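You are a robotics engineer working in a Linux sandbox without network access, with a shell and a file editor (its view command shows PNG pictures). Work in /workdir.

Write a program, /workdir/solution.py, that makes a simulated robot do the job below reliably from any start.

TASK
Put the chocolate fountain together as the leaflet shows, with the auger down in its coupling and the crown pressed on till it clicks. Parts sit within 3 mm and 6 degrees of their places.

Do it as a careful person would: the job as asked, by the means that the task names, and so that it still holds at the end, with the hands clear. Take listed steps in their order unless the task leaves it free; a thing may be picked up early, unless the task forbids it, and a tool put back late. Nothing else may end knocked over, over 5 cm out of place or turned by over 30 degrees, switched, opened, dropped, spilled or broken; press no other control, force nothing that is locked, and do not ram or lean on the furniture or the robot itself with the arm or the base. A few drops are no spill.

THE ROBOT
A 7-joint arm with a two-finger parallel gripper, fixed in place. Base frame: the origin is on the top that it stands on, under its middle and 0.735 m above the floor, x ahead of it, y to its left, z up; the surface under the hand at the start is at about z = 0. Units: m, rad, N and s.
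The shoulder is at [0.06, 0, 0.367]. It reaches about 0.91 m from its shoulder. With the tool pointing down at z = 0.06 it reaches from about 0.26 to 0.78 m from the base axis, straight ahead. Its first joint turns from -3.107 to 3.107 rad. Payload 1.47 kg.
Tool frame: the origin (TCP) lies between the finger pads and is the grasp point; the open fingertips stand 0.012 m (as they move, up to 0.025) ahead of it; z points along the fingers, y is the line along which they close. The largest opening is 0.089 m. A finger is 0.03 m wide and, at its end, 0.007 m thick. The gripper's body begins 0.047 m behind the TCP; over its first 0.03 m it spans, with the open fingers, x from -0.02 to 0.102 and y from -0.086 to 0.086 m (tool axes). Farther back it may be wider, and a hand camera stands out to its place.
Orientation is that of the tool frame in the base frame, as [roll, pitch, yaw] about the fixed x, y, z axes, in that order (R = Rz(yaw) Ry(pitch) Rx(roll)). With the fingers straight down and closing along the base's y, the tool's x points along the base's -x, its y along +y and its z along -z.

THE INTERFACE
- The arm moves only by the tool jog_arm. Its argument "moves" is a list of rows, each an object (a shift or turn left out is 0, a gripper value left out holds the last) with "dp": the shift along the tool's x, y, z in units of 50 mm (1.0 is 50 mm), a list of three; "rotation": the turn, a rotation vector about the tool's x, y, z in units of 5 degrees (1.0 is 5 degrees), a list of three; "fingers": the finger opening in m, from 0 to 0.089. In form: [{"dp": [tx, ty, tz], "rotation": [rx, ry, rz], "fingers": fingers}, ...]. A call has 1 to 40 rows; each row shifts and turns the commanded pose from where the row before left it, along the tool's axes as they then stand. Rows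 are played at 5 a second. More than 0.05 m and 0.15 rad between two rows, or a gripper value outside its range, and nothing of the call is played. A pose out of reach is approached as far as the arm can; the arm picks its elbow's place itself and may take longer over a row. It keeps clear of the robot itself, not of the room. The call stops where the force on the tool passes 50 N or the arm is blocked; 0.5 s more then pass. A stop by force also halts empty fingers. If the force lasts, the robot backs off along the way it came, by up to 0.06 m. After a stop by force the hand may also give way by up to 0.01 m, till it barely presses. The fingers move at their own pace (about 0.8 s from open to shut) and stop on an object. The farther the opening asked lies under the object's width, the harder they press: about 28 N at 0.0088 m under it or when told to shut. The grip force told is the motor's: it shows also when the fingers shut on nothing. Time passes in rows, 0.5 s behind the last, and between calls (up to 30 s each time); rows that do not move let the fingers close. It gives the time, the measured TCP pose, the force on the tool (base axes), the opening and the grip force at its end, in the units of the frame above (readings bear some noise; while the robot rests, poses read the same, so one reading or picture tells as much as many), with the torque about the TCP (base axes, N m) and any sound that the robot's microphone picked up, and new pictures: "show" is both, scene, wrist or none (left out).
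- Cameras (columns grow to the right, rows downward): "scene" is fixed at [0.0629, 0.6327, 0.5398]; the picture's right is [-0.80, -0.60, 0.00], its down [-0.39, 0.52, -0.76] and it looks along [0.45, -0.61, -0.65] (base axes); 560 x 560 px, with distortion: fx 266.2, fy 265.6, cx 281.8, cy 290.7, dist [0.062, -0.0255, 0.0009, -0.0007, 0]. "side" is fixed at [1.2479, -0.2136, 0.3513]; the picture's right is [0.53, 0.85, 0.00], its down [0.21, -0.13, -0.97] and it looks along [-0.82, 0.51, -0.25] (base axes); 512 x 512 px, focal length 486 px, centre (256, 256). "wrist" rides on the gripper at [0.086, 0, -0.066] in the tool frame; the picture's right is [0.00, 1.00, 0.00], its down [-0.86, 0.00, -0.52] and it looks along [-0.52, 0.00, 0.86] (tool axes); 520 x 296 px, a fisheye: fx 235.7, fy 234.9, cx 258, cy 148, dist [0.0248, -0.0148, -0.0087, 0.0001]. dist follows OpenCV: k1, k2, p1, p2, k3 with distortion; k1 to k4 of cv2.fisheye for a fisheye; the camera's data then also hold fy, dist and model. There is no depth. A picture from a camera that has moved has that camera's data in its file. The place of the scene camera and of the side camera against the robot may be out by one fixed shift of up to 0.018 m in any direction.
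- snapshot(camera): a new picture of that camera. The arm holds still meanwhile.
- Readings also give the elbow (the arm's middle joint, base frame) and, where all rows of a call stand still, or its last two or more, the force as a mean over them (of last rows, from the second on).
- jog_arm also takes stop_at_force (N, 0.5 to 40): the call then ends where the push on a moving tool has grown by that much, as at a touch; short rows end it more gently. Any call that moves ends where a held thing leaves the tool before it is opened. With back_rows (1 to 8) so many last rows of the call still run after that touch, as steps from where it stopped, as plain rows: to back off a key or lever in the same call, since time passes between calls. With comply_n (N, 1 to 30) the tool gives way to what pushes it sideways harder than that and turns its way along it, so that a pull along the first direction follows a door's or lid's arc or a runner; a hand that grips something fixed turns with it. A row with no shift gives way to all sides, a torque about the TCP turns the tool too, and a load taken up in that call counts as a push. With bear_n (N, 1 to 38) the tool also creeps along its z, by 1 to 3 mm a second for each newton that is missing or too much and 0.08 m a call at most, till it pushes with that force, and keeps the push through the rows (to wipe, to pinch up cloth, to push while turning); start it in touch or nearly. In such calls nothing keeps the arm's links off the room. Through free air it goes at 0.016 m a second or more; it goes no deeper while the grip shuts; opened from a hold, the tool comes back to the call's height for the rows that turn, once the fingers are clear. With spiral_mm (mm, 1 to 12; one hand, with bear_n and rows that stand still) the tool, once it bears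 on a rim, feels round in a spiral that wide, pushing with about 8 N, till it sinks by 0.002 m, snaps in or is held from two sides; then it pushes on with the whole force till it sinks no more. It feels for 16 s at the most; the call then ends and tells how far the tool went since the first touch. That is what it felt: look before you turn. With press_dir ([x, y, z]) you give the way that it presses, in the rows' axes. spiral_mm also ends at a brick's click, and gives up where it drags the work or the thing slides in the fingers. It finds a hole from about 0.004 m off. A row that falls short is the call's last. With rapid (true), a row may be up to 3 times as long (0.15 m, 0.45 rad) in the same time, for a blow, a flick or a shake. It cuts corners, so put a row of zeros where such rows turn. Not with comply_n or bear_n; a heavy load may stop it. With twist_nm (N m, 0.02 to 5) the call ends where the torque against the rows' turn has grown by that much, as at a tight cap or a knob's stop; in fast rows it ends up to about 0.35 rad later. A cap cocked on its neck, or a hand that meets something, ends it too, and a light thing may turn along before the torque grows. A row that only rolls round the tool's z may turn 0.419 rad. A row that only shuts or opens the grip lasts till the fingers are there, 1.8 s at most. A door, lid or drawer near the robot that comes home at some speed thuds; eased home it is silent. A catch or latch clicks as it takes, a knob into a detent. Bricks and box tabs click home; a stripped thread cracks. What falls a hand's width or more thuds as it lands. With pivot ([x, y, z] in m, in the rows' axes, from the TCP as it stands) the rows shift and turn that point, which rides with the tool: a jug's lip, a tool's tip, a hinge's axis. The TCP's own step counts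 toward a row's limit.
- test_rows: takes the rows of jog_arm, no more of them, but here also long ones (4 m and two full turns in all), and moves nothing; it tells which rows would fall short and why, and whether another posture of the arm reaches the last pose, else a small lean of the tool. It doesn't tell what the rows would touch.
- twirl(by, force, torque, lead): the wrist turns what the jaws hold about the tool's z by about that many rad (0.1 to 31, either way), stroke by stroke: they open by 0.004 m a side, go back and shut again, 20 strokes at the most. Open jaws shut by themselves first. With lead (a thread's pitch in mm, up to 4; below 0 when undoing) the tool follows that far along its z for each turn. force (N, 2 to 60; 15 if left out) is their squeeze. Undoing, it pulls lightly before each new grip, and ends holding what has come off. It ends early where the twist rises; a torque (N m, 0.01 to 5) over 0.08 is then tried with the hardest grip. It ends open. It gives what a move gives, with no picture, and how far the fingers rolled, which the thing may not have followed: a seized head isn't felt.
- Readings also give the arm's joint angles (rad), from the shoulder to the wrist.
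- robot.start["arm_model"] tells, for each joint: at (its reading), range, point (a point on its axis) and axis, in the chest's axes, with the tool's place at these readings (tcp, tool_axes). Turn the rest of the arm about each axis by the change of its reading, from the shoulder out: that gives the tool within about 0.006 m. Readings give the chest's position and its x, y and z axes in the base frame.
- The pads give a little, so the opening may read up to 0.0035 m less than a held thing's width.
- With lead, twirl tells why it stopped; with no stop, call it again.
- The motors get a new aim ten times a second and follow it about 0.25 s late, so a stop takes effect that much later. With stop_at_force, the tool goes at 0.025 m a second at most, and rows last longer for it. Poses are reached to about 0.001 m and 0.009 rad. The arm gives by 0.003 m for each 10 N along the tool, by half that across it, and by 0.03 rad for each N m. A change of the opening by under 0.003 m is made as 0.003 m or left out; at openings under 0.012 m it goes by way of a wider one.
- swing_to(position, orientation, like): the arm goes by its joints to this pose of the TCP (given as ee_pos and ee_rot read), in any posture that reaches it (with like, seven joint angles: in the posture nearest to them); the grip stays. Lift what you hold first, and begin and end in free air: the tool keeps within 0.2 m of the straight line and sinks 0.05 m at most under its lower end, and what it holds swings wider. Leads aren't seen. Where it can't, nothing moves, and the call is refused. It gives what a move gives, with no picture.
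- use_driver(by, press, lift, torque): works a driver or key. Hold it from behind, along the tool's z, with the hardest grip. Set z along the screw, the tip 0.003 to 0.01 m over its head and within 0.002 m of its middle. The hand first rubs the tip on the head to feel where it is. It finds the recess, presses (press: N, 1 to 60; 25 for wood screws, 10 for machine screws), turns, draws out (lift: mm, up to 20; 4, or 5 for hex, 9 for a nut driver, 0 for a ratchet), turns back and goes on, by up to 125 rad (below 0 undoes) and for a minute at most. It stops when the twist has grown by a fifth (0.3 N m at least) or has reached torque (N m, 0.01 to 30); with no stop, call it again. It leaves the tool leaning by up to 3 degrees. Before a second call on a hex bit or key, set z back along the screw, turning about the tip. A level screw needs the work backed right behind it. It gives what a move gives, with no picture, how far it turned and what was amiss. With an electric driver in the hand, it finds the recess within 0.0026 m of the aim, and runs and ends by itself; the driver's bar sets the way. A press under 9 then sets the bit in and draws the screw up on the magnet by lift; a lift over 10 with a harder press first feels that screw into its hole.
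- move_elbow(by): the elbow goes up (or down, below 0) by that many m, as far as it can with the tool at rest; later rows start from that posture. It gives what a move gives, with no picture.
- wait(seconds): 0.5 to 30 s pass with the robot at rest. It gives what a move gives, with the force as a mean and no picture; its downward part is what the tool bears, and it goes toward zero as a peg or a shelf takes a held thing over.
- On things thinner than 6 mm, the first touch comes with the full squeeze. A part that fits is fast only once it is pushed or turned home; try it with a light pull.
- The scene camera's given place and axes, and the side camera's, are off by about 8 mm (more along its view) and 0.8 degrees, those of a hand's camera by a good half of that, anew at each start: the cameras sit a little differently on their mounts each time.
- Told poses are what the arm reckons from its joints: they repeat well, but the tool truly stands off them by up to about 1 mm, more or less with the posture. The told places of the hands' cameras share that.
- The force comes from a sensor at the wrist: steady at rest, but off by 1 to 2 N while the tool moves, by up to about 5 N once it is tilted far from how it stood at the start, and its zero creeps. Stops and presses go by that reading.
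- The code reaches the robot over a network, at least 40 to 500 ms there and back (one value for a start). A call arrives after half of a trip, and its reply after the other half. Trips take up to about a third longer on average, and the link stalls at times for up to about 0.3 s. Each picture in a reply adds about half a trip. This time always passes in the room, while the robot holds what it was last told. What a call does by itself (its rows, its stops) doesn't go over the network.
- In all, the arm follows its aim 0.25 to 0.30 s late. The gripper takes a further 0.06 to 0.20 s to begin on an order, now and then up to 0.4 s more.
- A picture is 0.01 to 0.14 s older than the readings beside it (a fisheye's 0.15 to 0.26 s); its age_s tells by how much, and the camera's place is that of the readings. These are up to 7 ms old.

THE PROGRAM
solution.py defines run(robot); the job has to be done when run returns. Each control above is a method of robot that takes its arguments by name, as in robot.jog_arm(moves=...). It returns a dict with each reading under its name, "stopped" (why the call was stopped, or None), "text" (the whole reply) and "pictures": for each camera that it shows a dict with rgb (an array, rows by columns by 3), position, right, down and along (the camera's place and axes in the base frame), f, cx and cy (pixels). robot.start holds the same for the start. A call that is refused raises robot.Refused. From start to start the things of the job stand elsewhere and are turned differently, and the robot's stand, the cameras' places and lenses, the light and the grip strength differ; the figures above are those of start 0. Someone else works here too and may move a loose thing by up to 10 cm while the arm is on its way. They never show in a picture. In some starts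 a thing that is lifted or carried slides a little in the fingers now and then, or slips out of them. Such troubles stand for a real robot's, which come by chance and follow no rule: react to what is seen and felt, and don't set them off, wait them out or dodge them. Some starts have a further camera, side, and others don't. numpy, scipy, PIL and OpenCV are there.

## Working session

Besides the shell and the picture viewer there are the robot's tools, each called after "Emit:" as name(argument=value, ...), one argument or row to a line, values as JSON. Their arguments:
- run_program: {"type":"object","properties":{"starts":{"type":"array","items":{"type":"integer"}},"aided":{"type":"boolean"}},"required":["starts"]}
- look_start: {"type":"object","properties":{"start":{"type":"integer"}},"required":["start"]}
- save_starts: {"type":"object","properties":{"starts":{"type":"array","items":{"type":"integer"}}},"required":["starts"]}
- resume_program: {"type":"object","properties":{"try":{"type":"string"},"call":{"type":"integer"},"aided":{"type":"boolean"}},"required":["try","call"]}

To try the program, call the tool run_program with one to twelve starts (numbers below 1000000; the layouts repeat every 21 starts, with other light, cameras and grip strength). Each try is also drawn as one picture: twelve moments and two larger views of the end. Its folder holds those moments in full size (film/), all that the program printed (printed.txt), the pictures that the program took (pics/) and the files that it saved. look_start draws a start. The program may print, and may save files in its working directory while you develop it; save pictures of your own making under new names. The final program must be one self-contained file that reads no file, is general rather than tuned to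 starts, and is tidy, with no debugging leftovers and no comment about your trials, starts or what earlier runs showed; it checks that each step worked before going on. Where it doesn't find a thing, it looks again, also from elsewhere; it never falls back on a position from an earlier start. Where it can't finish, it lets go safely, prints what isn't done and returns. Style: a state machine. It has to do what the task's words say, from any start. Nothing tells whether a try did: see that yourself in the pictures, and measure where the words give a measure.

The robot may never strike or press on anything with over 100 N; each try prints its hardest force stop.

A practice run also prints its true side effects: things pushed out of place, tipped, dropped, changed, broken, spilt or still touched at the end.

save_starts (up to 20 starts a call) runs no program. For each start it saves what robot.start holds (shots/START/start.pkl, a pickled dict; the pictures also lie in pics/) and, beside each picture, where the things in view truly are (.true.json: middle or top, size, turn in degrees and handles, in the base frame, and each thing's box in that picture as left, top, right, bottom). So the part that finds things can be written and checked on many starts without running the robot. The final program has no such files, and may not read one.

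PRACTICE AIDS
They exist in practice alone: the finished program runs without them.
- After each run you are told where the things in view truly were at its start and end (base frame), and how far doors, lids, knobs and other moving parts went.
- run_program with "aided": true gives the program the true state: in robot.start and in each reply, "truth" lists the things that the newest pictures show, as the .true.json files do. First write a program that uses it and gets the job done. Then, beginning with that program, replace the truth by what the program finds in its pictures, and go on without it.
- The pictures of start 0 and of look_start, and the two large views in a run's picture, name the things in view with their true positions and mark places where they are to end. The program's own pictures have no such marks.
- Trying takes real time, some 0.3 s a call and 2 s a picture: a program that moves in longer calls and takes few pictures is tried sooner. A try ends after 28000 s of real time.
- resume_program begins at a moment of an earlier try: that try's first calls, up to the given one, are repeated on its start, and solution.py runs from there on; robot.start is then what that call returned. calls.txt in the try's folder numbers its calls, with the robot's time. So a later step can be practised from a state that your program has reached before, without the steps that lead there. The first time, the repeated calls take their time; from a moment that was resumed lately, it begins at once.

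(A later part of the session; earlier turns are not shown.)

```bash
cd /workdir; cat src/15_vision.py
```

```text
# ---------------------------------------------------------------- seeing

# Middle and spread of each colour in log(red / green), log(blue / green) and log(green).
COLOURS = {"maroon": ((0.68, -0.38, 3.6), (0.17, 0.17, 0.8)), "red": ((1.2, -0.17, 3.5), (0.35, 0.3, 1.0)),
           "cream": ((0.09, -0.23, 5.1), (0.14, 0.16, 0.6)), "black": ((-0.05, -0.12, 2.8), (0.25, 0.25, 0.9)),
           "steel": ((0.1, -0.18, 4.6), (0.16, 0.2, 1.0)), "teal": ((-0.52, -0.14, 4.1), (0.22, 0.22, 1.0)),
           "dark": ((-0.12, -0.08, 2.3), (0.4, 0.3, 1.0)), "grey": ((0.1, -0.15, 4.0), (0.2, 0.25, 3.0)),
           "pale": ((0.04, -0.09, 5.0), (0.17, 0.2, 1.0))}
NEAR_BY = 0.135
GOOD_MATCH, CLEAR_MATCH, MATCH_NOISE = 0.3, 0.42, 0.08
# How far a fit may shift a body along x, y and z (m) and tilt it two ways (rad).
STANDING = (0.005, 0.005, 1e-6, 1e-6, 1e-6)
# How far the camera's shift (m), its turn and the joints' readings (rad) may be off.
MOUNT_DOUBTS = np.array([0.005, 0.005, 0.012] + [0.01] * 3 + [0.003] * 7)


class View:
    """A picture of the wrist camera and the place from which it was taken."""

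    def __init__(self, picture, arm, mount, tint):
        self.image = cv2.GaussianBlur(picture["rgb"].astype(np.float32), (0, 0), 0.7) * np.float32(tint)
        self.told_eye = np.array(picture["position"])
        self.told_frame = Rotation.from_matrix(np.column_stack([picture[k] for k in ("right", "down", "along")]))
        self.focal, self.middle = np.array([picture["f"], picture["fy"]]), np.array([picture["cx"], picture["cy"]])
        self.lens = np.r_[picture["dist"][::-1], 1.0]
        self.place, self.axes, self.gap = arm.place, arm.axes, arm.gap
        self.joint_axes = arm.chain.forward(arm.joints)[3][0]
        self.remount(mount)

    def remount(self, mount):
        """Corrects the told place by a shift and a turn in the camera's axes, and by an error in each joint."""
        slant = turn(mount[6:] @ self.joint_axes)
        self.eye = self.place + slant @ (self.told_eye + self.told_frame.apply(mount[:3]) - self.place)
        self.frame = slant @ self.told_frame.as_matrix() @ turn(mount[3:6])

    def balance(self):
        """Takes out most of the light's colour cast, going by the teal trays, and returns the gains for that."""
        redness, blueness, brightness = np.moveaxis(shades(cv2.GaussianBlur(self.image, (0, 0), 1.3)), -1, 0)
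        tray = (redness < -0.15) & (brightness > 3.2)
        if tray.mean() < 0.01:
            return np.ones(3)
        teal = COLOURS["teal"][0]
        gains = np.exp(0.7 * np.array([teal[0] - np.median(redness[tray]), 0, teal[1] - np.median(blueness[tray])]))
        self.image *= gains
        return gains

    def project(self, points):
        ray = (points - self.eye) @ self.frame
        off_axis = np.hypot(ray[..., 0], ray[..., 1]) + 1e-12
        angle = np.minimum(np.arctan2(off_axis, ray[..., 2]), 1.25)
        return ray[..., :2] * (angle * np.polyval(self.lens, angle ** 2) / off_axis)[..., None] * self.focal + self.middle

    def sample(self, pixels):
        return cv2.remap(self.image, pixels.astype(np.float32), None, cv2.INTER_CUBIC, borderMode=cv2.BORDER_REPLICATE)

    def pixel_size(self, point):
        return np.linalg.norm(point - self.eye) / self.focal[0]

    def shows(self, points, others=()):
        """Which points lie in the picture and behind neither the fingers nor the other bodies."""
        off = np.abs(self.project(points) - self.middle)
        seen = (np.hypot(off[..., 0], off[..., 1]) < 240) & (off[..., 1] < self.middle[1] - 5)
        eye, points_in_tool = (self.eye - self.place) @ self.axes, (points - self.place) @ self.axes
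        for x in (-0.017, 0.0, 0.017):
            share = (eye[0] - x) / np.maximum(eye[0] - points_in_tool[..., 0], 1e-6)
            crossing = eye + share[..., None] * (points_in_tool - eye)
            back, out = fingertip(self.gap) + 0.002 - crossing[..., 2], np.abs(crossing[..., 1]) - self.gap / 2
            thickness = 0.012 + 0.3 * back + 0.05 * (back > 0.04)
            seen &= ~((share < 1) & (back > 0) & (out > -0.0015) & (out < thickness))
        for body in others:
            seen &= ~body.hides(self.eye, points.reshape(-1, 3)).reshape(seen.shape)
        return seen

    def flatten(self, middle, count, pitch):
        """A level square around a point, as seen from above: its colours, and where it shows."""
        steps = np.arange(-count, count + 1) * pitch
        points = middle + np.stack([*np.meshgrid(steps, steps), np.zeros((len(steps),) * 2)], -1)
        return self.sample(self.project(points)), self.shows(points)


def shades(colours):
    red, green, blue = np.moveaxis(np.log(np.maximum(colours, 0) + 5), -1, 0)
    return np.stack([red - green, blue - green, green], -1)


def likeness(colours, name):
    middle, spread = COLOURS[name]
    return np.exp(-0.5 * (((shades(colours) - middle) / spread) ** 2).sum(-1))


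def grain(across, along, colours):
    """The way of an edge as a doubled angle, of size 1 at a clear edge, from two slopes of the colours."""
    slope = across + 1j * along
    return (slope ** 2).sum(-1) / ((np.abs(slope) ** 2).sum(-1) + (2.0 + 0.03 * colours.mean(-1)) ** 2)


def grain_of(colours):
    return grain(*np.gradient(colours, axis=(1, 0)), colours)


def candidates(view, shape, middle, reach, most=4):
    """The places near `middle` at which an upright shape agrees best with the picture."""
    pitch = max(view.pixel_size(middle + shape.height * UP), reach / 200)
    count = int(reach / pitch) + 1
    body = Body(shape, middle)
    in_sight = ~body.hides(view.eye, body.placed(shape.points))
    rings = [(r, z) for number, (r, z, kind) in enumerate(shape.rings)
             if kind != NEAR_STEP and in_sight[shape.ring_of == number].mean() > 0.3]
    terms = [(None, 2 / len(rings), r, z) for r, z in rings] + list(shape.paint)
    score = np.zeros((2 * count + 1,) * 2)
    for colour, weight, radius, z in terms:
        margin = int(radius / pitch) + 2
        colours, seen = view.flatten(middle + z * UP, count + margin, pitch)
        sign = (likeness(colours, colour) if colour else grain_of(colours)) * seen
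        for angle in around(32):
            column, row = margin + np.round(level(angle)[:2] * radius / pitch).astype(int)
            patch = sign[row:row + len(score), column:column + len(score)]
            score += weight / 32 * (patch if colour else (patch * np.exp(-2j * angle)).real)
    rows, columns = np.nonzero(score == cv2.dilate(score, np.ones((9, 9))))
    best = np.argsort(-score[rows, columns])[:most]
    return [middle + pitch * np.array([columns[k] - count, rows[k] - count, 0]) for k in best]


def edge_offsets(view, pixels, normals, kinds, window):
    """How far along each normal the likeliest edge lies, in pixels, and how clear it is."""
    steps = np.arange(-window - 1.75, window + 1.76, 0.25)
    colours = view.sample(pixels[:, None] + steps[:, None] * normals[:, None])
    grey = colours.mean(2)
    strength = np.where(kinds[:, None] == FAR_RIDGE, (2 * grey[:, 6:-6] - grey[:, 12:] - grey[:, :-12]) / 2,
                        np.linalg.norm(colours[:, 8:-4] - colours[:, 4:-8], axis=2))
    inner, steps = strength[:, 1:-1], steps[7:-7]
    peaks = inner * ((inner >= strength[:, 2:]) & (inner > strength[:, :-2]))
    best = np.argmax(peaks * np.exp(-(steps / window) ** 2), axis=1)
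    peak = np.maximum(peaks[np.arange(len(best)), best], 0)
    return steps[best], peak ** 2 / (peak ** 2 + (3.0 + 0.04 * grey.mean(1)) ** 2)


def fit(view, guess, play=STANDING, others=(), window=3.0, start=(0, 0, 0)):
    """Shifts and tilts a body, within its play, till its rings lie on the picture's edges."""
    shape, frame, play = guess.shape, guess.frame, np.array(play)
    pivot = guess.top
    near = np.linalg.norm(guess.foot + shape.points[:, 2:] * guess.up - view.eye, axis=1) < NEAR_BY
    usable = shape.kinds != np.where(near, FAR_RIDGE, NEAR_STEP)

    def moved(change, points):
        return pivot + change[:3] + (guess.foot + points @ frame.T - pivot) @ turn(frame[:, :2] @ change[3:]).T

    change, body = np.r_[start, 0.0, 0.0], guess
    for reach in (window, (window + 1.5) / 2, 1.5, 1.0, None):
        foot, above = moved(change, np.array([0 * UP, UP]))
        body = Body(shape, foot, above - foot)
        seen = usable & view.shows(moved(change, shape.points), [body, *others])
        if seen.sum() < 14:
            return body
        points, kinds = shape.points[seen], shape.kinds[seen]
        pixels = view.project(moved(change, points))
        tangents = view.project(moved(change, points + 1e-4 * shape.tangents[seen])) - pixels
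        tangents /= np.linalg.norm(tangents, axis=1, keepdims=True)
        normals = tangents[:, ::-1] * [1, -1]
        offsets, clear = edge_offsets(view, pixels, normals, kinds, reach or 1.5)
        if reach is None:
            body.match = float(np.mean(clear * np.exp(-(offsets / 0.8) ** 2)))
            return body
        slopes = np.column_stack([((view.project(moved(change + 1e-5 * unit, points)) - pixels) * normals).sum(1) / 1e-5
                                  for unit in np.eye(5)]) * play
        step = np.zeros(5)
        for _ in range(4):
            weights = clear / (1 + ((offsets - slopes @ step) / (0.4 * reach)) ** 2)
            step = np.linalg.solve(slopes.T @ (weights[:, None] * slopes) + np.eye(5),
                                   slopes.T @ (weights * offsets) - change / play)
        change = change + step * play


def best_of(bodies):
    return max(bodies, key=lambda body: body.match)


def refit(view, guess, others=()):
    """The best of the fits that begin at a standing body's place and a little way around it."""
    starts = [0 * UP] + [0.004 * level(angle) for angle in around(6)]
    return best_of(fit(view, guess, others=others, start=start) for start in starts)


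def painted(view, body, paint=None):
    """How well the colours on and around a body are those of its shape (or of `paint`), from 0 to 1.

    From near by, and on the fountain, only the body's own colour counts.
    """
    agreement, plain = 1.0, body.foot[2] > 0.05 or np.linalg.norm(body.top - view.eye) < 0.19
    for colour, sign, radius, z in paint or body.shape.paint[:1 if plain else None]:
        points = body.placed(np.array([radius * level(angle) + z * UP for angle in around(24)]))
        seen = view.shows(points)
        like = likeness(view.sample(view.project(points)[None])[0], colour)[seen]
        share = (like if sign > 0 else 1 - like).sum() / max(seen.sum(), 8)
        agreement *= min(1.0, share / (0.33 if sign > 0 else 0.6)) ** 2
    return agreement


def in_line(view, point, others):
    """Whether a point lies on one line of sight with the top of another body, which may look the same."""
    sights = [other.top - view.eye for other in others]
    return any(angle_between(point - view.eye, sight) * np.linalg.norm(sight) < 0.012 for sight in sights)


def steep(view, point, others=()):
    """Whether the picture shows a point by itself, and from high enough to measure it."""
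    return (view.shows(point[None], others)[0] and not in_line(view, point, others)
            and angle_between(view.eye - point, UP) < np.radians(55))


def spot(view, shape, middle, reach, others=(), most=3, may_lean=False):
    """The standing shape that matches one picture best near `middle`."""
    bodies = [fit(view, Body(shape, foot), others=others) for foot in candidates(view, shape, middle, reach, most)]
    if may_lean:
        bodies = [leaning(view, body) for body in bodies]
    for body in bodies:
        body.match *= painted(view, body) * (shape in FOUNTAINS or not in_line(view, body.top, others))
    return best_of(bodies)


def leaning(view, auger):
    """The auger with its head kept and its lean measured, from where its pale flights end over the tray."""
    length, radius, steps = 0.118, 0.0117, np.arange(-0.25, 0.251, 0.006)
    ups = auger.up + np.stack([*np.meshgrid(steps, steps), np.zeros((len(steps),) * 2)], -1).reshape(-1, 3)
    ups /= np.linalg.norm(ups, axis=1, keepdims=True)
    ends = auger.top - length * ups
    facing = np.cross(ups, np.cross(view.eye - ends, ups))
    off_axis = np.linalg.norm(facing, axis=1)
    facing /= off_axis[:, None] + 1e-9
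    arc = np.radians(np.arange(-75, 76, 15))[:, None]
    ways = np.cos(arc) * facing[:, None] + np.sin(arc) * np.cross(ups, facing)[:, None]
    inside, outside, spine = (likeness(view.sample(view.project(points)), "steel") ** 0.25 for points in (
        ends[:, None] + (radius - 0.0015) * ways, ends[:, None] + (radius + 0.0015) * ways,
        auger.top - np.linspace(0.03, length, 6)[:, None] * ups[:, None] + 0.006 * facing[:, None]))
    seen = view.shows(ends[:, None] + radius * ways)
    scores = ((inside - outside) * seen).sum(1) / np.maximum(seen.sum(1), 6) * spine.min(1)
    scores *= np.minimum(1, off_axis / 0.025)
    up = ups[scores.argmax()]
    if scores.max() < 0.25 or angle_between(up, auger.up) < np.radians(1.7):
        return auger
    return Body(auger.shape, auger.top - auger.shape.height * up, up, auger.match)


def find(views, shape, middle, reach, taken=()):
    """The upright shape on which the pictures agree, off the places that are taken, or None."""
    best = None
    for view in views:
        for foot in candidates(view, shape, middle, reach, 8):
            body = fit(view, Body(shape, foot))
            if not steep(view, body.top, taken) or body.match * painted(view, body) < GOOD_MATCH or any(
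                    flat_distance(body.foot, other.foot) < max(shape.radius, other.shape.radius) for other in taken):
                continue
            fits = [(other, fit(other, body)) for other in views if steep(other, body.top, taken)]
            scores = [again.match * painted(other, again) * (flat_distance(again.foot, body.foot) < 0.006)
                      for other, again in fits]
            agreed = Body(shape, np.median([again.foot for _, again in fits], 0), match=sum(scores) / (len(fits) + 0.5))
            if len(fits) > 1 and agreed.match > GOOD_MATCH and (best is None or agreed.match > best.match):
                best = agreed
    return best


def find_leaflet(view, base):
    """A point on the foot edge of the leaflet that stands by the base and the way to its back, or None."""
    count, pitch = 110, 0.004
    colours, seen = view.flatten(at_height(base, 0), count, pitch)
    paper = likeness(colours, "pale") > 0.3
    depths, widths = np.arange(10, 95), np.arange(-40, 41)
    best = 0.68, None
    for angle in around(240):
        spots = depths[:, None, None] * level(angle)[:2] + widths[:, None] * level(angle + np.pi / 2)[:2]
        columns, rows = np.moveaxis(np.round(spots).astype(int) + count, -1, 0)
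        share = (paper & seen)[rows, columns].sum(1) / np.maximum(seen[rows, columns].sum(1), 25)
        steps = np.correlate(share, np.r_[-np.ones(12), np.ones(12)] / 12, "valid")
        if steps.max() > best[0]:
            best = steps.max(), (at_height(base, 0) + depths[steps.argmax() + 11] * pitch * level(angle), level(angle))
    return best[1]


def square_turn(view, middle, radius, colour=None):
    """The turn of a square, from the ways of the edges (of one colour, if given) around a point."""
    count = max(20, int(radius / view.pixel_size(middle)))
    colours, seen = view.flatten(middle, count, radius / count)
    layers = cv2.GaussianBlur(likeness(colours, colour), (0, 0), 2)[..., None] if colour else colours
    slope = np.gradient(layers, axis=1) + 1j * np.gradient(layers, axis=0)
    within = (np.hypot(*np.mgrid[-count:count + 1, -count:count + 1]) < count) & seen
    weights, ways = np.abs(slope[within]).ravel() ** 2, np.exp(4j * np.angle(slope[within])).ravel()
    way = np.angle(weights @ ways)
    for _ in range(3):
        way = np.angle((weights * np.exp(np.cos(np.angle(ways) - way))) @ ways)
    return way / 4


def calibrate(sightings, mount):
    """Finds how the camera sits and where the things stand, from (view, name, body) sightings from several places."""
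    names = sorted({name for _, name, _ in sightings})
    places = [np.median([body.top[:2] for _, other, body in sightings if other == name], 0) for name in names]
    pixels = [view.project(body.top) for view, _, body in sightings]
    doubts = [np.hypot(0.3, 0.0004 / view.pixel_size(body.top)) for view, _, body in sightings]
    size = len(mount)

    def errors(x):
        for view in {view for view, _, _ in sightings}:
            view.remount(x[:size])
        tops = dict(zip(names, x[size:].reshape(-1, 2)))
        return np.concatenate([(view.project(np.r_[tops[name], body.top[2]]) - pixel) / doubt
                               for (view, name, body), pixel, doubt in zip(sightings, pixels, doubts)]
                              + [x[:size] / MOUNT_DOUBTS])

    x = np.r_[mount, np.ravel(places)]
    for scale in (10.0, 1.5):
        x = least_squares(errors, x, loss="cauchy", f_scale=scale, x_scale=0.001).x
    return x[:size], dict(zip(names, x[size:].reshape(-1, 2)))
```

```bash
cd /workdir; cat src/20_arm.py
```

```text
# ---------------------------------------------------------------- the arm and the room

OPEN = 0.089
FELL_SHORT = "it fell short"
PAD_HALF_WIDTH = 0.015
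CAMERA_IN_TOOL = np.array([0.086, 0.0, -0.066])
# Balls (x, y, z, radius in tool axes) that cover the gripper's body, its rear box and the camera.
HAND_BALLS = np.array(
    [(0, y, z, r) for y in (-0.027, 0, 0.027) for z, r in ((-0.069, 0.027), (-0.1, 0.031), (-0.135, 0.036))]
    + [(-0.045, y, z, 0.015) for y in (-0.009, 0.009) for z in (-0.089, -0.11)]
    + [(0.09, 0, -0.081, 0.022), (0.06, 0, -0.1, 0.009), (0, 0, -0.175, 0.04)])
NO_LOAD = np.zeros((0, 4))
PLATE = np.array([[-0.15, -0.128, 0.065], [0.137, 0.222, 0.103]])
ROBOT_POSTS = [(0.06, 0.0, 0.066, 0.0, 0.43), (-0.11, 0.18, 0.04, 0.0, 1.2)]


def fingertip(gap):
    """How far the fingertips stand ahead of the TCP; they swing forward as they close."""
    return 0.012 + np.sqrt(0.055 ** 2 - (0.0355 - (OPEN - gap) / 2) ** 2) - 0.042


def finger_balls(gap):
    """Balls over both fingers, from their tips to their linkage."""
    finger = [(x, r, back, r) for x in (-0.011, 0, 0.011) for back, r in ((0.003, 0.004), (0.014, 0.004), (0.03, 0.005))]
    finger += [(0, 0.005, 0.047, 0.012), (0, 0.024, 0.064, 0.014)]
    return np.array([(x, side * (gap / 2 + out), fingertip(gap) - back, r)
                     for side in (-1, 1) for x, out, back, r in finger])


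class Chain:
    """Kinematics of the arm for many postures at once."""

    def __init__(self, start):
        model, chest = start["arm_model"], np.array(start["chest position"])
        self.zero = np.array(model["at"])
        self.low, self.high = np.array(model["range"]).T
        self.low[5] = 0.05  # The wrist always bends the same way, so that no move has to flip it.
        self.points = np.array(model["point"]) + chest
        self.axes = np.array(model["axis"]) / np.linalg.norm(model["axis"], axis=1)[:, None]
        self.tcp = np.array(model["tcp"]) + chest
        self.tool = Rotation.from_matrix(np.array(model["tool_axes"]).T).as_matrix()
        self.shoulder = self.points[0]

    def forward(self, joints):
        """TCP, tool axes, joint points and joint axes of each posture."""
        joints = np.atleast_2d(joints)
        rot, shift = np.tile(np.eye(3), (len(joints), 1, 1)), np.zeros((len(joints), 3))
        points, axes = [], []
        for point, axis, angle in zip(self.points, self.axes, (joints - self.zero).T):
            points.append(rot @ point + shift)
            axes.append(rot @ axis)
            rot = rot @ turn(np.outer(angle, axis))
            shift = points[-1] - rot @ point
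        return rot @ self.tcp + shift, rot @ self.tool, np.stack(points, 1), np.stack(axes, 1)

    def solve(self, places, axes, seeds, rounds=30):
        """Postures near the seeds, with the third joint kept, and whether each reaches its pose."""
        joints = np.array(seeds, float)
        for _ in range(rounds):
            tcp, tool, points, joint_axes = self.forward(joints)
            error = np.hstack([places - tcp, 0.3 * turn_vector(axes @ tool.transpose(0, 2, 1))])
            columns = np.concatenate([np.cross(joint_axes, tcp[:, None] - points), 0.3 * joint_axes], 2)
            columns[:, 2] = 0
            normal = columns.transpose(0, 2, 1) @ columns + 5e-5 * np.eye(6)
            step = (columns @ np.linalg.solve(normal, error[..., None]))[..., 0]
            step /= np.maximum(1, np.abs(step).max(1, keepdims=True) / 0.5)
            joints = np.clip(joints + step, self.low + 0.05, self.high - 0.05)
        return joints, np.linalg.norm(error, axis=1) < 5e-4

    def seeds(self, place):
        """Postures to start from: with the elbow up, and with the elbow out to either side."""
        way = bearing(place - self.shoulder)
        wrists = (0, 0.9, 0), (1.2, 0.9, 1), (-1.2, 0.9, -1), (0, 1.2, 2.4), (0, 1.2, -2.4)
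        return ([(way, 0.4, 0, 1.8, *wrist) for wrist in wrists]
                + [(way - 0.9 * side, 0.9, side, 2.1, -side, 1.3, roll) for side in (-1, 1) for roll in (-2.3, 0, 2.3)])

    def strain(self, joints):
        """A cost that grows near the joints' limits and with a stretched elbow."""
        room = np.minimum(joints - self.low, self.high - joints).min(-1)
        return 4 * np.maximum(0, 0.4 - room) + 3 * np.maximum(0, 0.95 - joints[..., 3])

    @staticmethod
    def link_balls(tool, points, axes):
        """Balls over the wrist (the first three), the forearm and the elbow."""
        wrist, knee = points[:, 4], points[:, 6] - 0.097 * tool[:, :, 2]
        centres = [(knee + points[:, 6]) / 2, knee, wrist]
        centres += [wrist - back * axes[:, 4] for back in (0.06, 0.12, 0.18, 0.24, 0.3)] + [points[:, 3]]
        return np.stack(centres, 1), np.array([0.042, 0.048, 0.065, 0.06, 0.052, 0.052, 0.055, 0.06, 0.075])


def post_gaps(centres, posts):
    """Distances from points to the nearest of some upright cylinders (x, y, radius, foot, top)."""
    if not posts:
        return np.full(centres.shape[:-1], 1.0)
    x, y, radius, foot, top = np.array(posts).T
    side = np.hypot(centres[..., :1] - x, centres[..., 1:2] - y) - radius
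    above = np.maximum(centres[..., 2:] - top, foot - centres[..., 2:])
    outside = np.hypot(np.maximum(side, 0), np.maximum(above, 0))
    return (outside + np.minimum(np.maximum(side, above), 0)).min(-1)


def plate_gap(centres):
    """Distances from points to the plate that the robot stands on, which overhangs the table."""
    beyond = np.maximum(PLATE[0] - centres, centres - PLATE[1])
    return np.linalg.norm(np.maximum(beyond, 0), axis=-1) + np.minimum(beyond.max(-1), 0)


@dataclass
class Room:
    """What the arm has to keep clear of."""
    posts: list
    work: list
    leaflet: tuple = None

    def gaps(self, centres, with_work=True):
        gaps = post_gaps(centres, self.posts + (self.work if with_work else []))
        gaps = np.minimum(gaps, plate_gap(centres))
        if self.leaflet is not None:
            foot, back = self.leaflet
            depth, z = (centres - foot) @ back, centres[..., 2]
            board = np.maximum(0.45 * z - 0.89 * depth, z - 0.275)
            gaps = np.minimum(gaps, np.minimum(board, 0.24 - depth))
        return gaps


@dataclass
class Plan:
    """A route of tool poses and the posture in which it begins."""
    cost: float
    route: list
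    joints: np.ndarray


class Arm:
    """Moves the robot and plans clear ways for it."""

    def __init__(self, robot):
        self.robot, self.chain = robot, Chain(robot.start)
        self.load, self.sounds = NO_LOAD, []
        self.read(robot.start)
        self.aim = self.place, self.axes

    def read(self, reply):
        self.reply = reply
        self.place = np.array(reply["ee_pos"])
        self.axes = Rotation.from_euler("xyz", reply["ee_rot"]).as_matrix()
        self.joints = np.array(reply["joint angles"])
        self.gap = reply["finger_gap"]
        self.sounds += [reply["heard"]] if "heard" in reply else []

    # ---- planning

    def clearance(self, joints, room, gap=None, load=None, at_work=False):
        """The least free room of each posture. At work, the hand may touch what it works on."""
        tcp, tool, points, axes = self.chain.forward(joints)
        links, link_radii = self.chain.link_balls(tool, points, axes)
        balls = np.vstack([HAND_BALLS, finger_balls(gap or self.gap), self.load if load is None else load])
        hand = tcp[:, None] + balls[:, :3] @ tool.transpose(0, 2, 1)
        lifted = len(HAND_BALLS) if at_work else len(balls)
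        gaps = [room.gaps(links) - link_radii, links[..., 2] - link_radii,
                post_gaps(links[:, :3], ROBOT_POSTS) - link_radii[:3],
                post_gaps(links, ROBOT_POSTS[1:]) - link_radii,
                room.gaps(hand, not at_work) - balls[:, 3], post_gaps(hand, ROBOT_POSTS) - balls[:, 3],
                (hand[..., 2] - balls[:, 3] - TRAY_RIM)[:, :lifted]]
        return np.hstack(gaps).min(1)

    def plans(self, routes, room, costs=0.0, **hand):
        """The ways to follow one of the routes (lists of tool poses), best first.

        The hand's balls are a little generous: at work they may overlap a thing, as a last resort.
        """
        seeds = np.array([self.chain.seeds(route[0][0]) for route in routes])
        which = np.repeat(np.arange(len(routes)), seeds.shape[1])
        joints = seeds.reshape(-1, 7)
        cost = np.broadcast_to(costs, len(routes))[which].astype(float)
        free, strain, first = np.ones(len(which)), np.zeros(len(which)), None
        for stage in range(len(routes[0])):
            places = np.array([routes[k][stage][0] for k in which])
            axes = np.array([routes[k][stage][1] for k in which])
            before = joints
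            joints, good = self.chain.solve(places, axes, joints, 15 if stage else 35)
            free = np.minimum(free, self.clearance(joints, room, **hand))
            strain = np.maximum(strain, self.chain.strain(joints))
            if stage:
                good &= (free > -0.004) & (np.abs(joints - before).max(1) < 0.9)
            else:
                good &= free > 0.003
                first, cost = joints, cost + 40 * np.maximum(0, 0.015 - free)
            which, joints, cost, free, strain, first = (v[good] for v in (which, joints, cost, free, strain, first))
            if not len(which):
                return []
        cost += strain + 60 * np.maximum(0, 0.025 - free) + 600 * np.maximum(0, 0.004 - free)
        cost += 0.5 * np.abs(first[:, 2]) + 0.06 * np.abs(first - self.joints).sum(1)
        plans = {}
        for k in np.argsort(cost):
            plans.setdefault((which[k], *np.round(first[k], 1)), Plan(cost[k], routes[which[k]], first[k]))
        return list(plans.values())

    def ladder(self, joints, room):
        """Postures that take the tool up step by step, aside where things or the arm's reach are in the way."""
        shifts = np.array([rise * UP + side * level(angle) for rise, side in ((0.05, 0.025), (0.05, 0.05), (0.03, 0.06))
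                           for angle in around(10)] + [0.05 * UP])
        rungs = [joints]
        for _ in range(7):
            tcp, tool, _, _ = self.chain.forward(rungs[-1])
            seeds = np.tile(rungs[-1], (len(shifts), 1))
            found, good = self.chain.solve(tcp + shifts, np.repeat(tool, len(shifts), 0), seeds, 15)
            if not good.any():
                break
            free = np.minimum(self.clearance(found, room), self.clearance((found + seeds) / 2, room))
            cost = 100 * np.maximum(0, 0.03 - free) + self.chain.strain(found) + 0.5 * np.abs(found - seeds).max(1)
            cost += 3 * np.hypot(shifts[:, 0], shifts[:, 1]) - 15 * shifts[:, 2]
            rungs.append(found[good][cost[good].argmin()])
        return rungs

    def way_to(self, goal, room):
        """Postures that lead to the goal, as low and as few as the things in the way allow."""
        ends = np.array([self.joints, goal])
        end_places, end_free = self.chain.forward(ends)[0], self.clearance(ends, room)

        def spare(start, end):
            joints = np.linspace(start, end, 3 + int(np.abs(end - start).max() / 0.05))
            from_ends = np.linalg.norm(self.chain.forward(joints)[0][:, None] - end_places, axis=2)
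            return (self.clearance(joints, room) - np.minimum(0.025, (end_free - 0.002 + 0.2 * from_ends).min(1))).min()

        if spare(*ends) >= 0:
            return [goal]
        ups, downs = self.ladder(self.joints, room), self.ladder(goal, room)
        best = -1.0, None
        for i, j in sorted(np.ndindex(len(ups), len(downs)), key=sum):
            best = max(best, (spare(ups[i], downs[j]), ups[:i + 1] + downs[j::-1]), key=lambda entry: entry[0])
            if best[0] >= 0:
                break
        rungs, way, at = best[1], [], 0
        while at < len(rungs) - 1:
            ahead = next((k for k in range(len(rungs) - 1, at + 1, -1) if spare(rungs[at], rungs[k]) >= 0), at + 1)
            if spare(rungs[at], rungs[ahead]) < -0.012:
                raise NoWay("there is no clear way for the arm")
            at = ahead
            way.append(rungs[at])
        return way

    # ---- moving

    def begin(self, plans, room):
        """Goes to the beginning of the first plan that the robot can carry out, and returns that plan."""
        for plan in plans[:8]:
            try:
                self.travel(plan.joints, room)
            except NoWay:
                continue
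            if len(plan.route) == 1 or self.can_follow(plan.route[1:]):
                return plan
        raise NoWay("the arm has no posture for it")

    def travel(self, goal, room):
        """Swings to a posture, in legs short enough to stay on the checked way."""
        for corner in self.way_to(goal, room):
            start = self.joints
            tcp = self.chain.forward(np.linspace(start, corner, 9))[0]
            bow = np.linalg.norm(tcp - np.linspace(tcp[0], tcp[-1], 9), axis=1).max()
            sag = min(tcp[0, 2], tcp[-1, 2]) - tcp[:, 2].min()
            legs = 1 + int(np.sqrt(max(bow / 0.08, sag / 0.025)))
            for joints in np.linspace(start, corner, legs + 1)[1:]:
                self.swing(joints)

    def swing(self, joints):
        tcp, tool, _, _ = self.chain.forward(joints)
        try:
            reply = self.robot.swing_to(position=tcp[0].tolist(), like=joints.tolist(),
                                        orientation=Rotation.from_matrix(tool[0]).as_euler("xyz").tolist())
        except self.robot.Refused as refusal:
            raise NoWay(f"the arm refused a swing: {refusal}") from None
        self.read(reply)
        self.aim = tcp[0], tool[0]
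        if reply["stopped"]:
            self.aim = self.place, self.axes
            raise Trouble(f"a swing was stopped: {reply['stopped']}")

    @staticmethod
    def row(start, end):
        return {"dp": (start[1].T @ (end[0] - start[0]) / 0.05).tolist(),
                "rotation": (np.degrees(turn_vector(start[1].T @ end[1])) / 5).tolist()}

    def rows_to(self, place, axes, step):
        shift, spin = place - self.aim[0], turn_vector(self.aim[1].T @ axes)
        count = 1 + int(max(np.linalg.norm(shift) / step, np.linalg.norm(spin) / 0.1))
        poses = [(self.aim[0] + shift * s, self.aim[1] @ turn(spin * s)) for s in np.linspace(0, 1, count + 1)]
        return [self.row(a, b) for a, b in zip(poses, poses[1:])]

    def can_follow(self, poses):
        """Asks the robot whether it could jog through these poses from here."""
        poses = [self.aim] + list(poses)
        reply = self.robot.test_rows(moves=[self.row(a, b) for a, b in zip(poses, poses[1:])])
        return "would fall short" not in reply

    def jog(self, rows, **options):
        self.read(self.robot.jog_arm(moves=rows, show="none", **options))
        return self.reply["stopped"]

    def move(self, place, axes=None, step=0.03, **options):
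        """A straight move; returns why it was stopped, or None."""
        axes = self.aim[1] if axes is None else axes
        rows = self.rows_to(place, axes, max(step, np.linalg.norm(place - self.aim[0]) / 38))
        stopped = self.jog(rows, **options)
        if not stopped and np.linalg.norm(self.place - place) > 0.003:
            stopped = FELL_SHORT
        self.aim = (self.place, self.axes) if stopped else (np.array(place), axes)
        return stopped

    def go(self, place, axes=None, **options):
        """A straight move through free air. After a press, the first try may only take up the arm's give."""
        axes = self.aim[1] if axes is None else axes
        stopped = self.move(place, axes, **options)
        if stopped == FELL_SHORT:
            stopped = self.move(place, axes, **options)
        if stopped:
            raise Trouble(f"a move was stopped: {stopped}")

    def shift(self, by, **options):
        return self.move(self.aim[0] + by, **options)

    def fingers(self, gap):
        self.jog([{"fingers": float(np.clip(gap, 0, OPEN))}] * 2)

    def rest(self, seconds=0.5):
        self.read(self.robot.wait(seconds=seconds))

    def bring(self, point, target, axes=None, within=0.0004, tries=3):
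        """Brings a point that rides with the tool to a target, against the play of the joints."""
        axes = self.aim[1] if axes is None else axes
        self.go(target - axes @ point, axes, step=0.015)
        for _ in range(tries):
            error = target - self.place - self.axes @ point
            if np.hypot(error[0], error[1]) < within and abs(error[2]) < 0.001:
                break
            self.go(self.aim[0] + 0.7 * error)

    def bear(self, force, aside=0 * UP, **options):
        """Presses straight down with a force, while the tool shifts aside."""
        place, axes = self.aim
        rows = [self.row(self.aim, (place + aside / 3, axes))] * 3 + [{}] * 3
        stopped = self.jog(rows, bear_n=force, press_dir=(axes.T @ -UP).tolist(), **options)
        self.aim = self.place, self.axes
        return stopped
```

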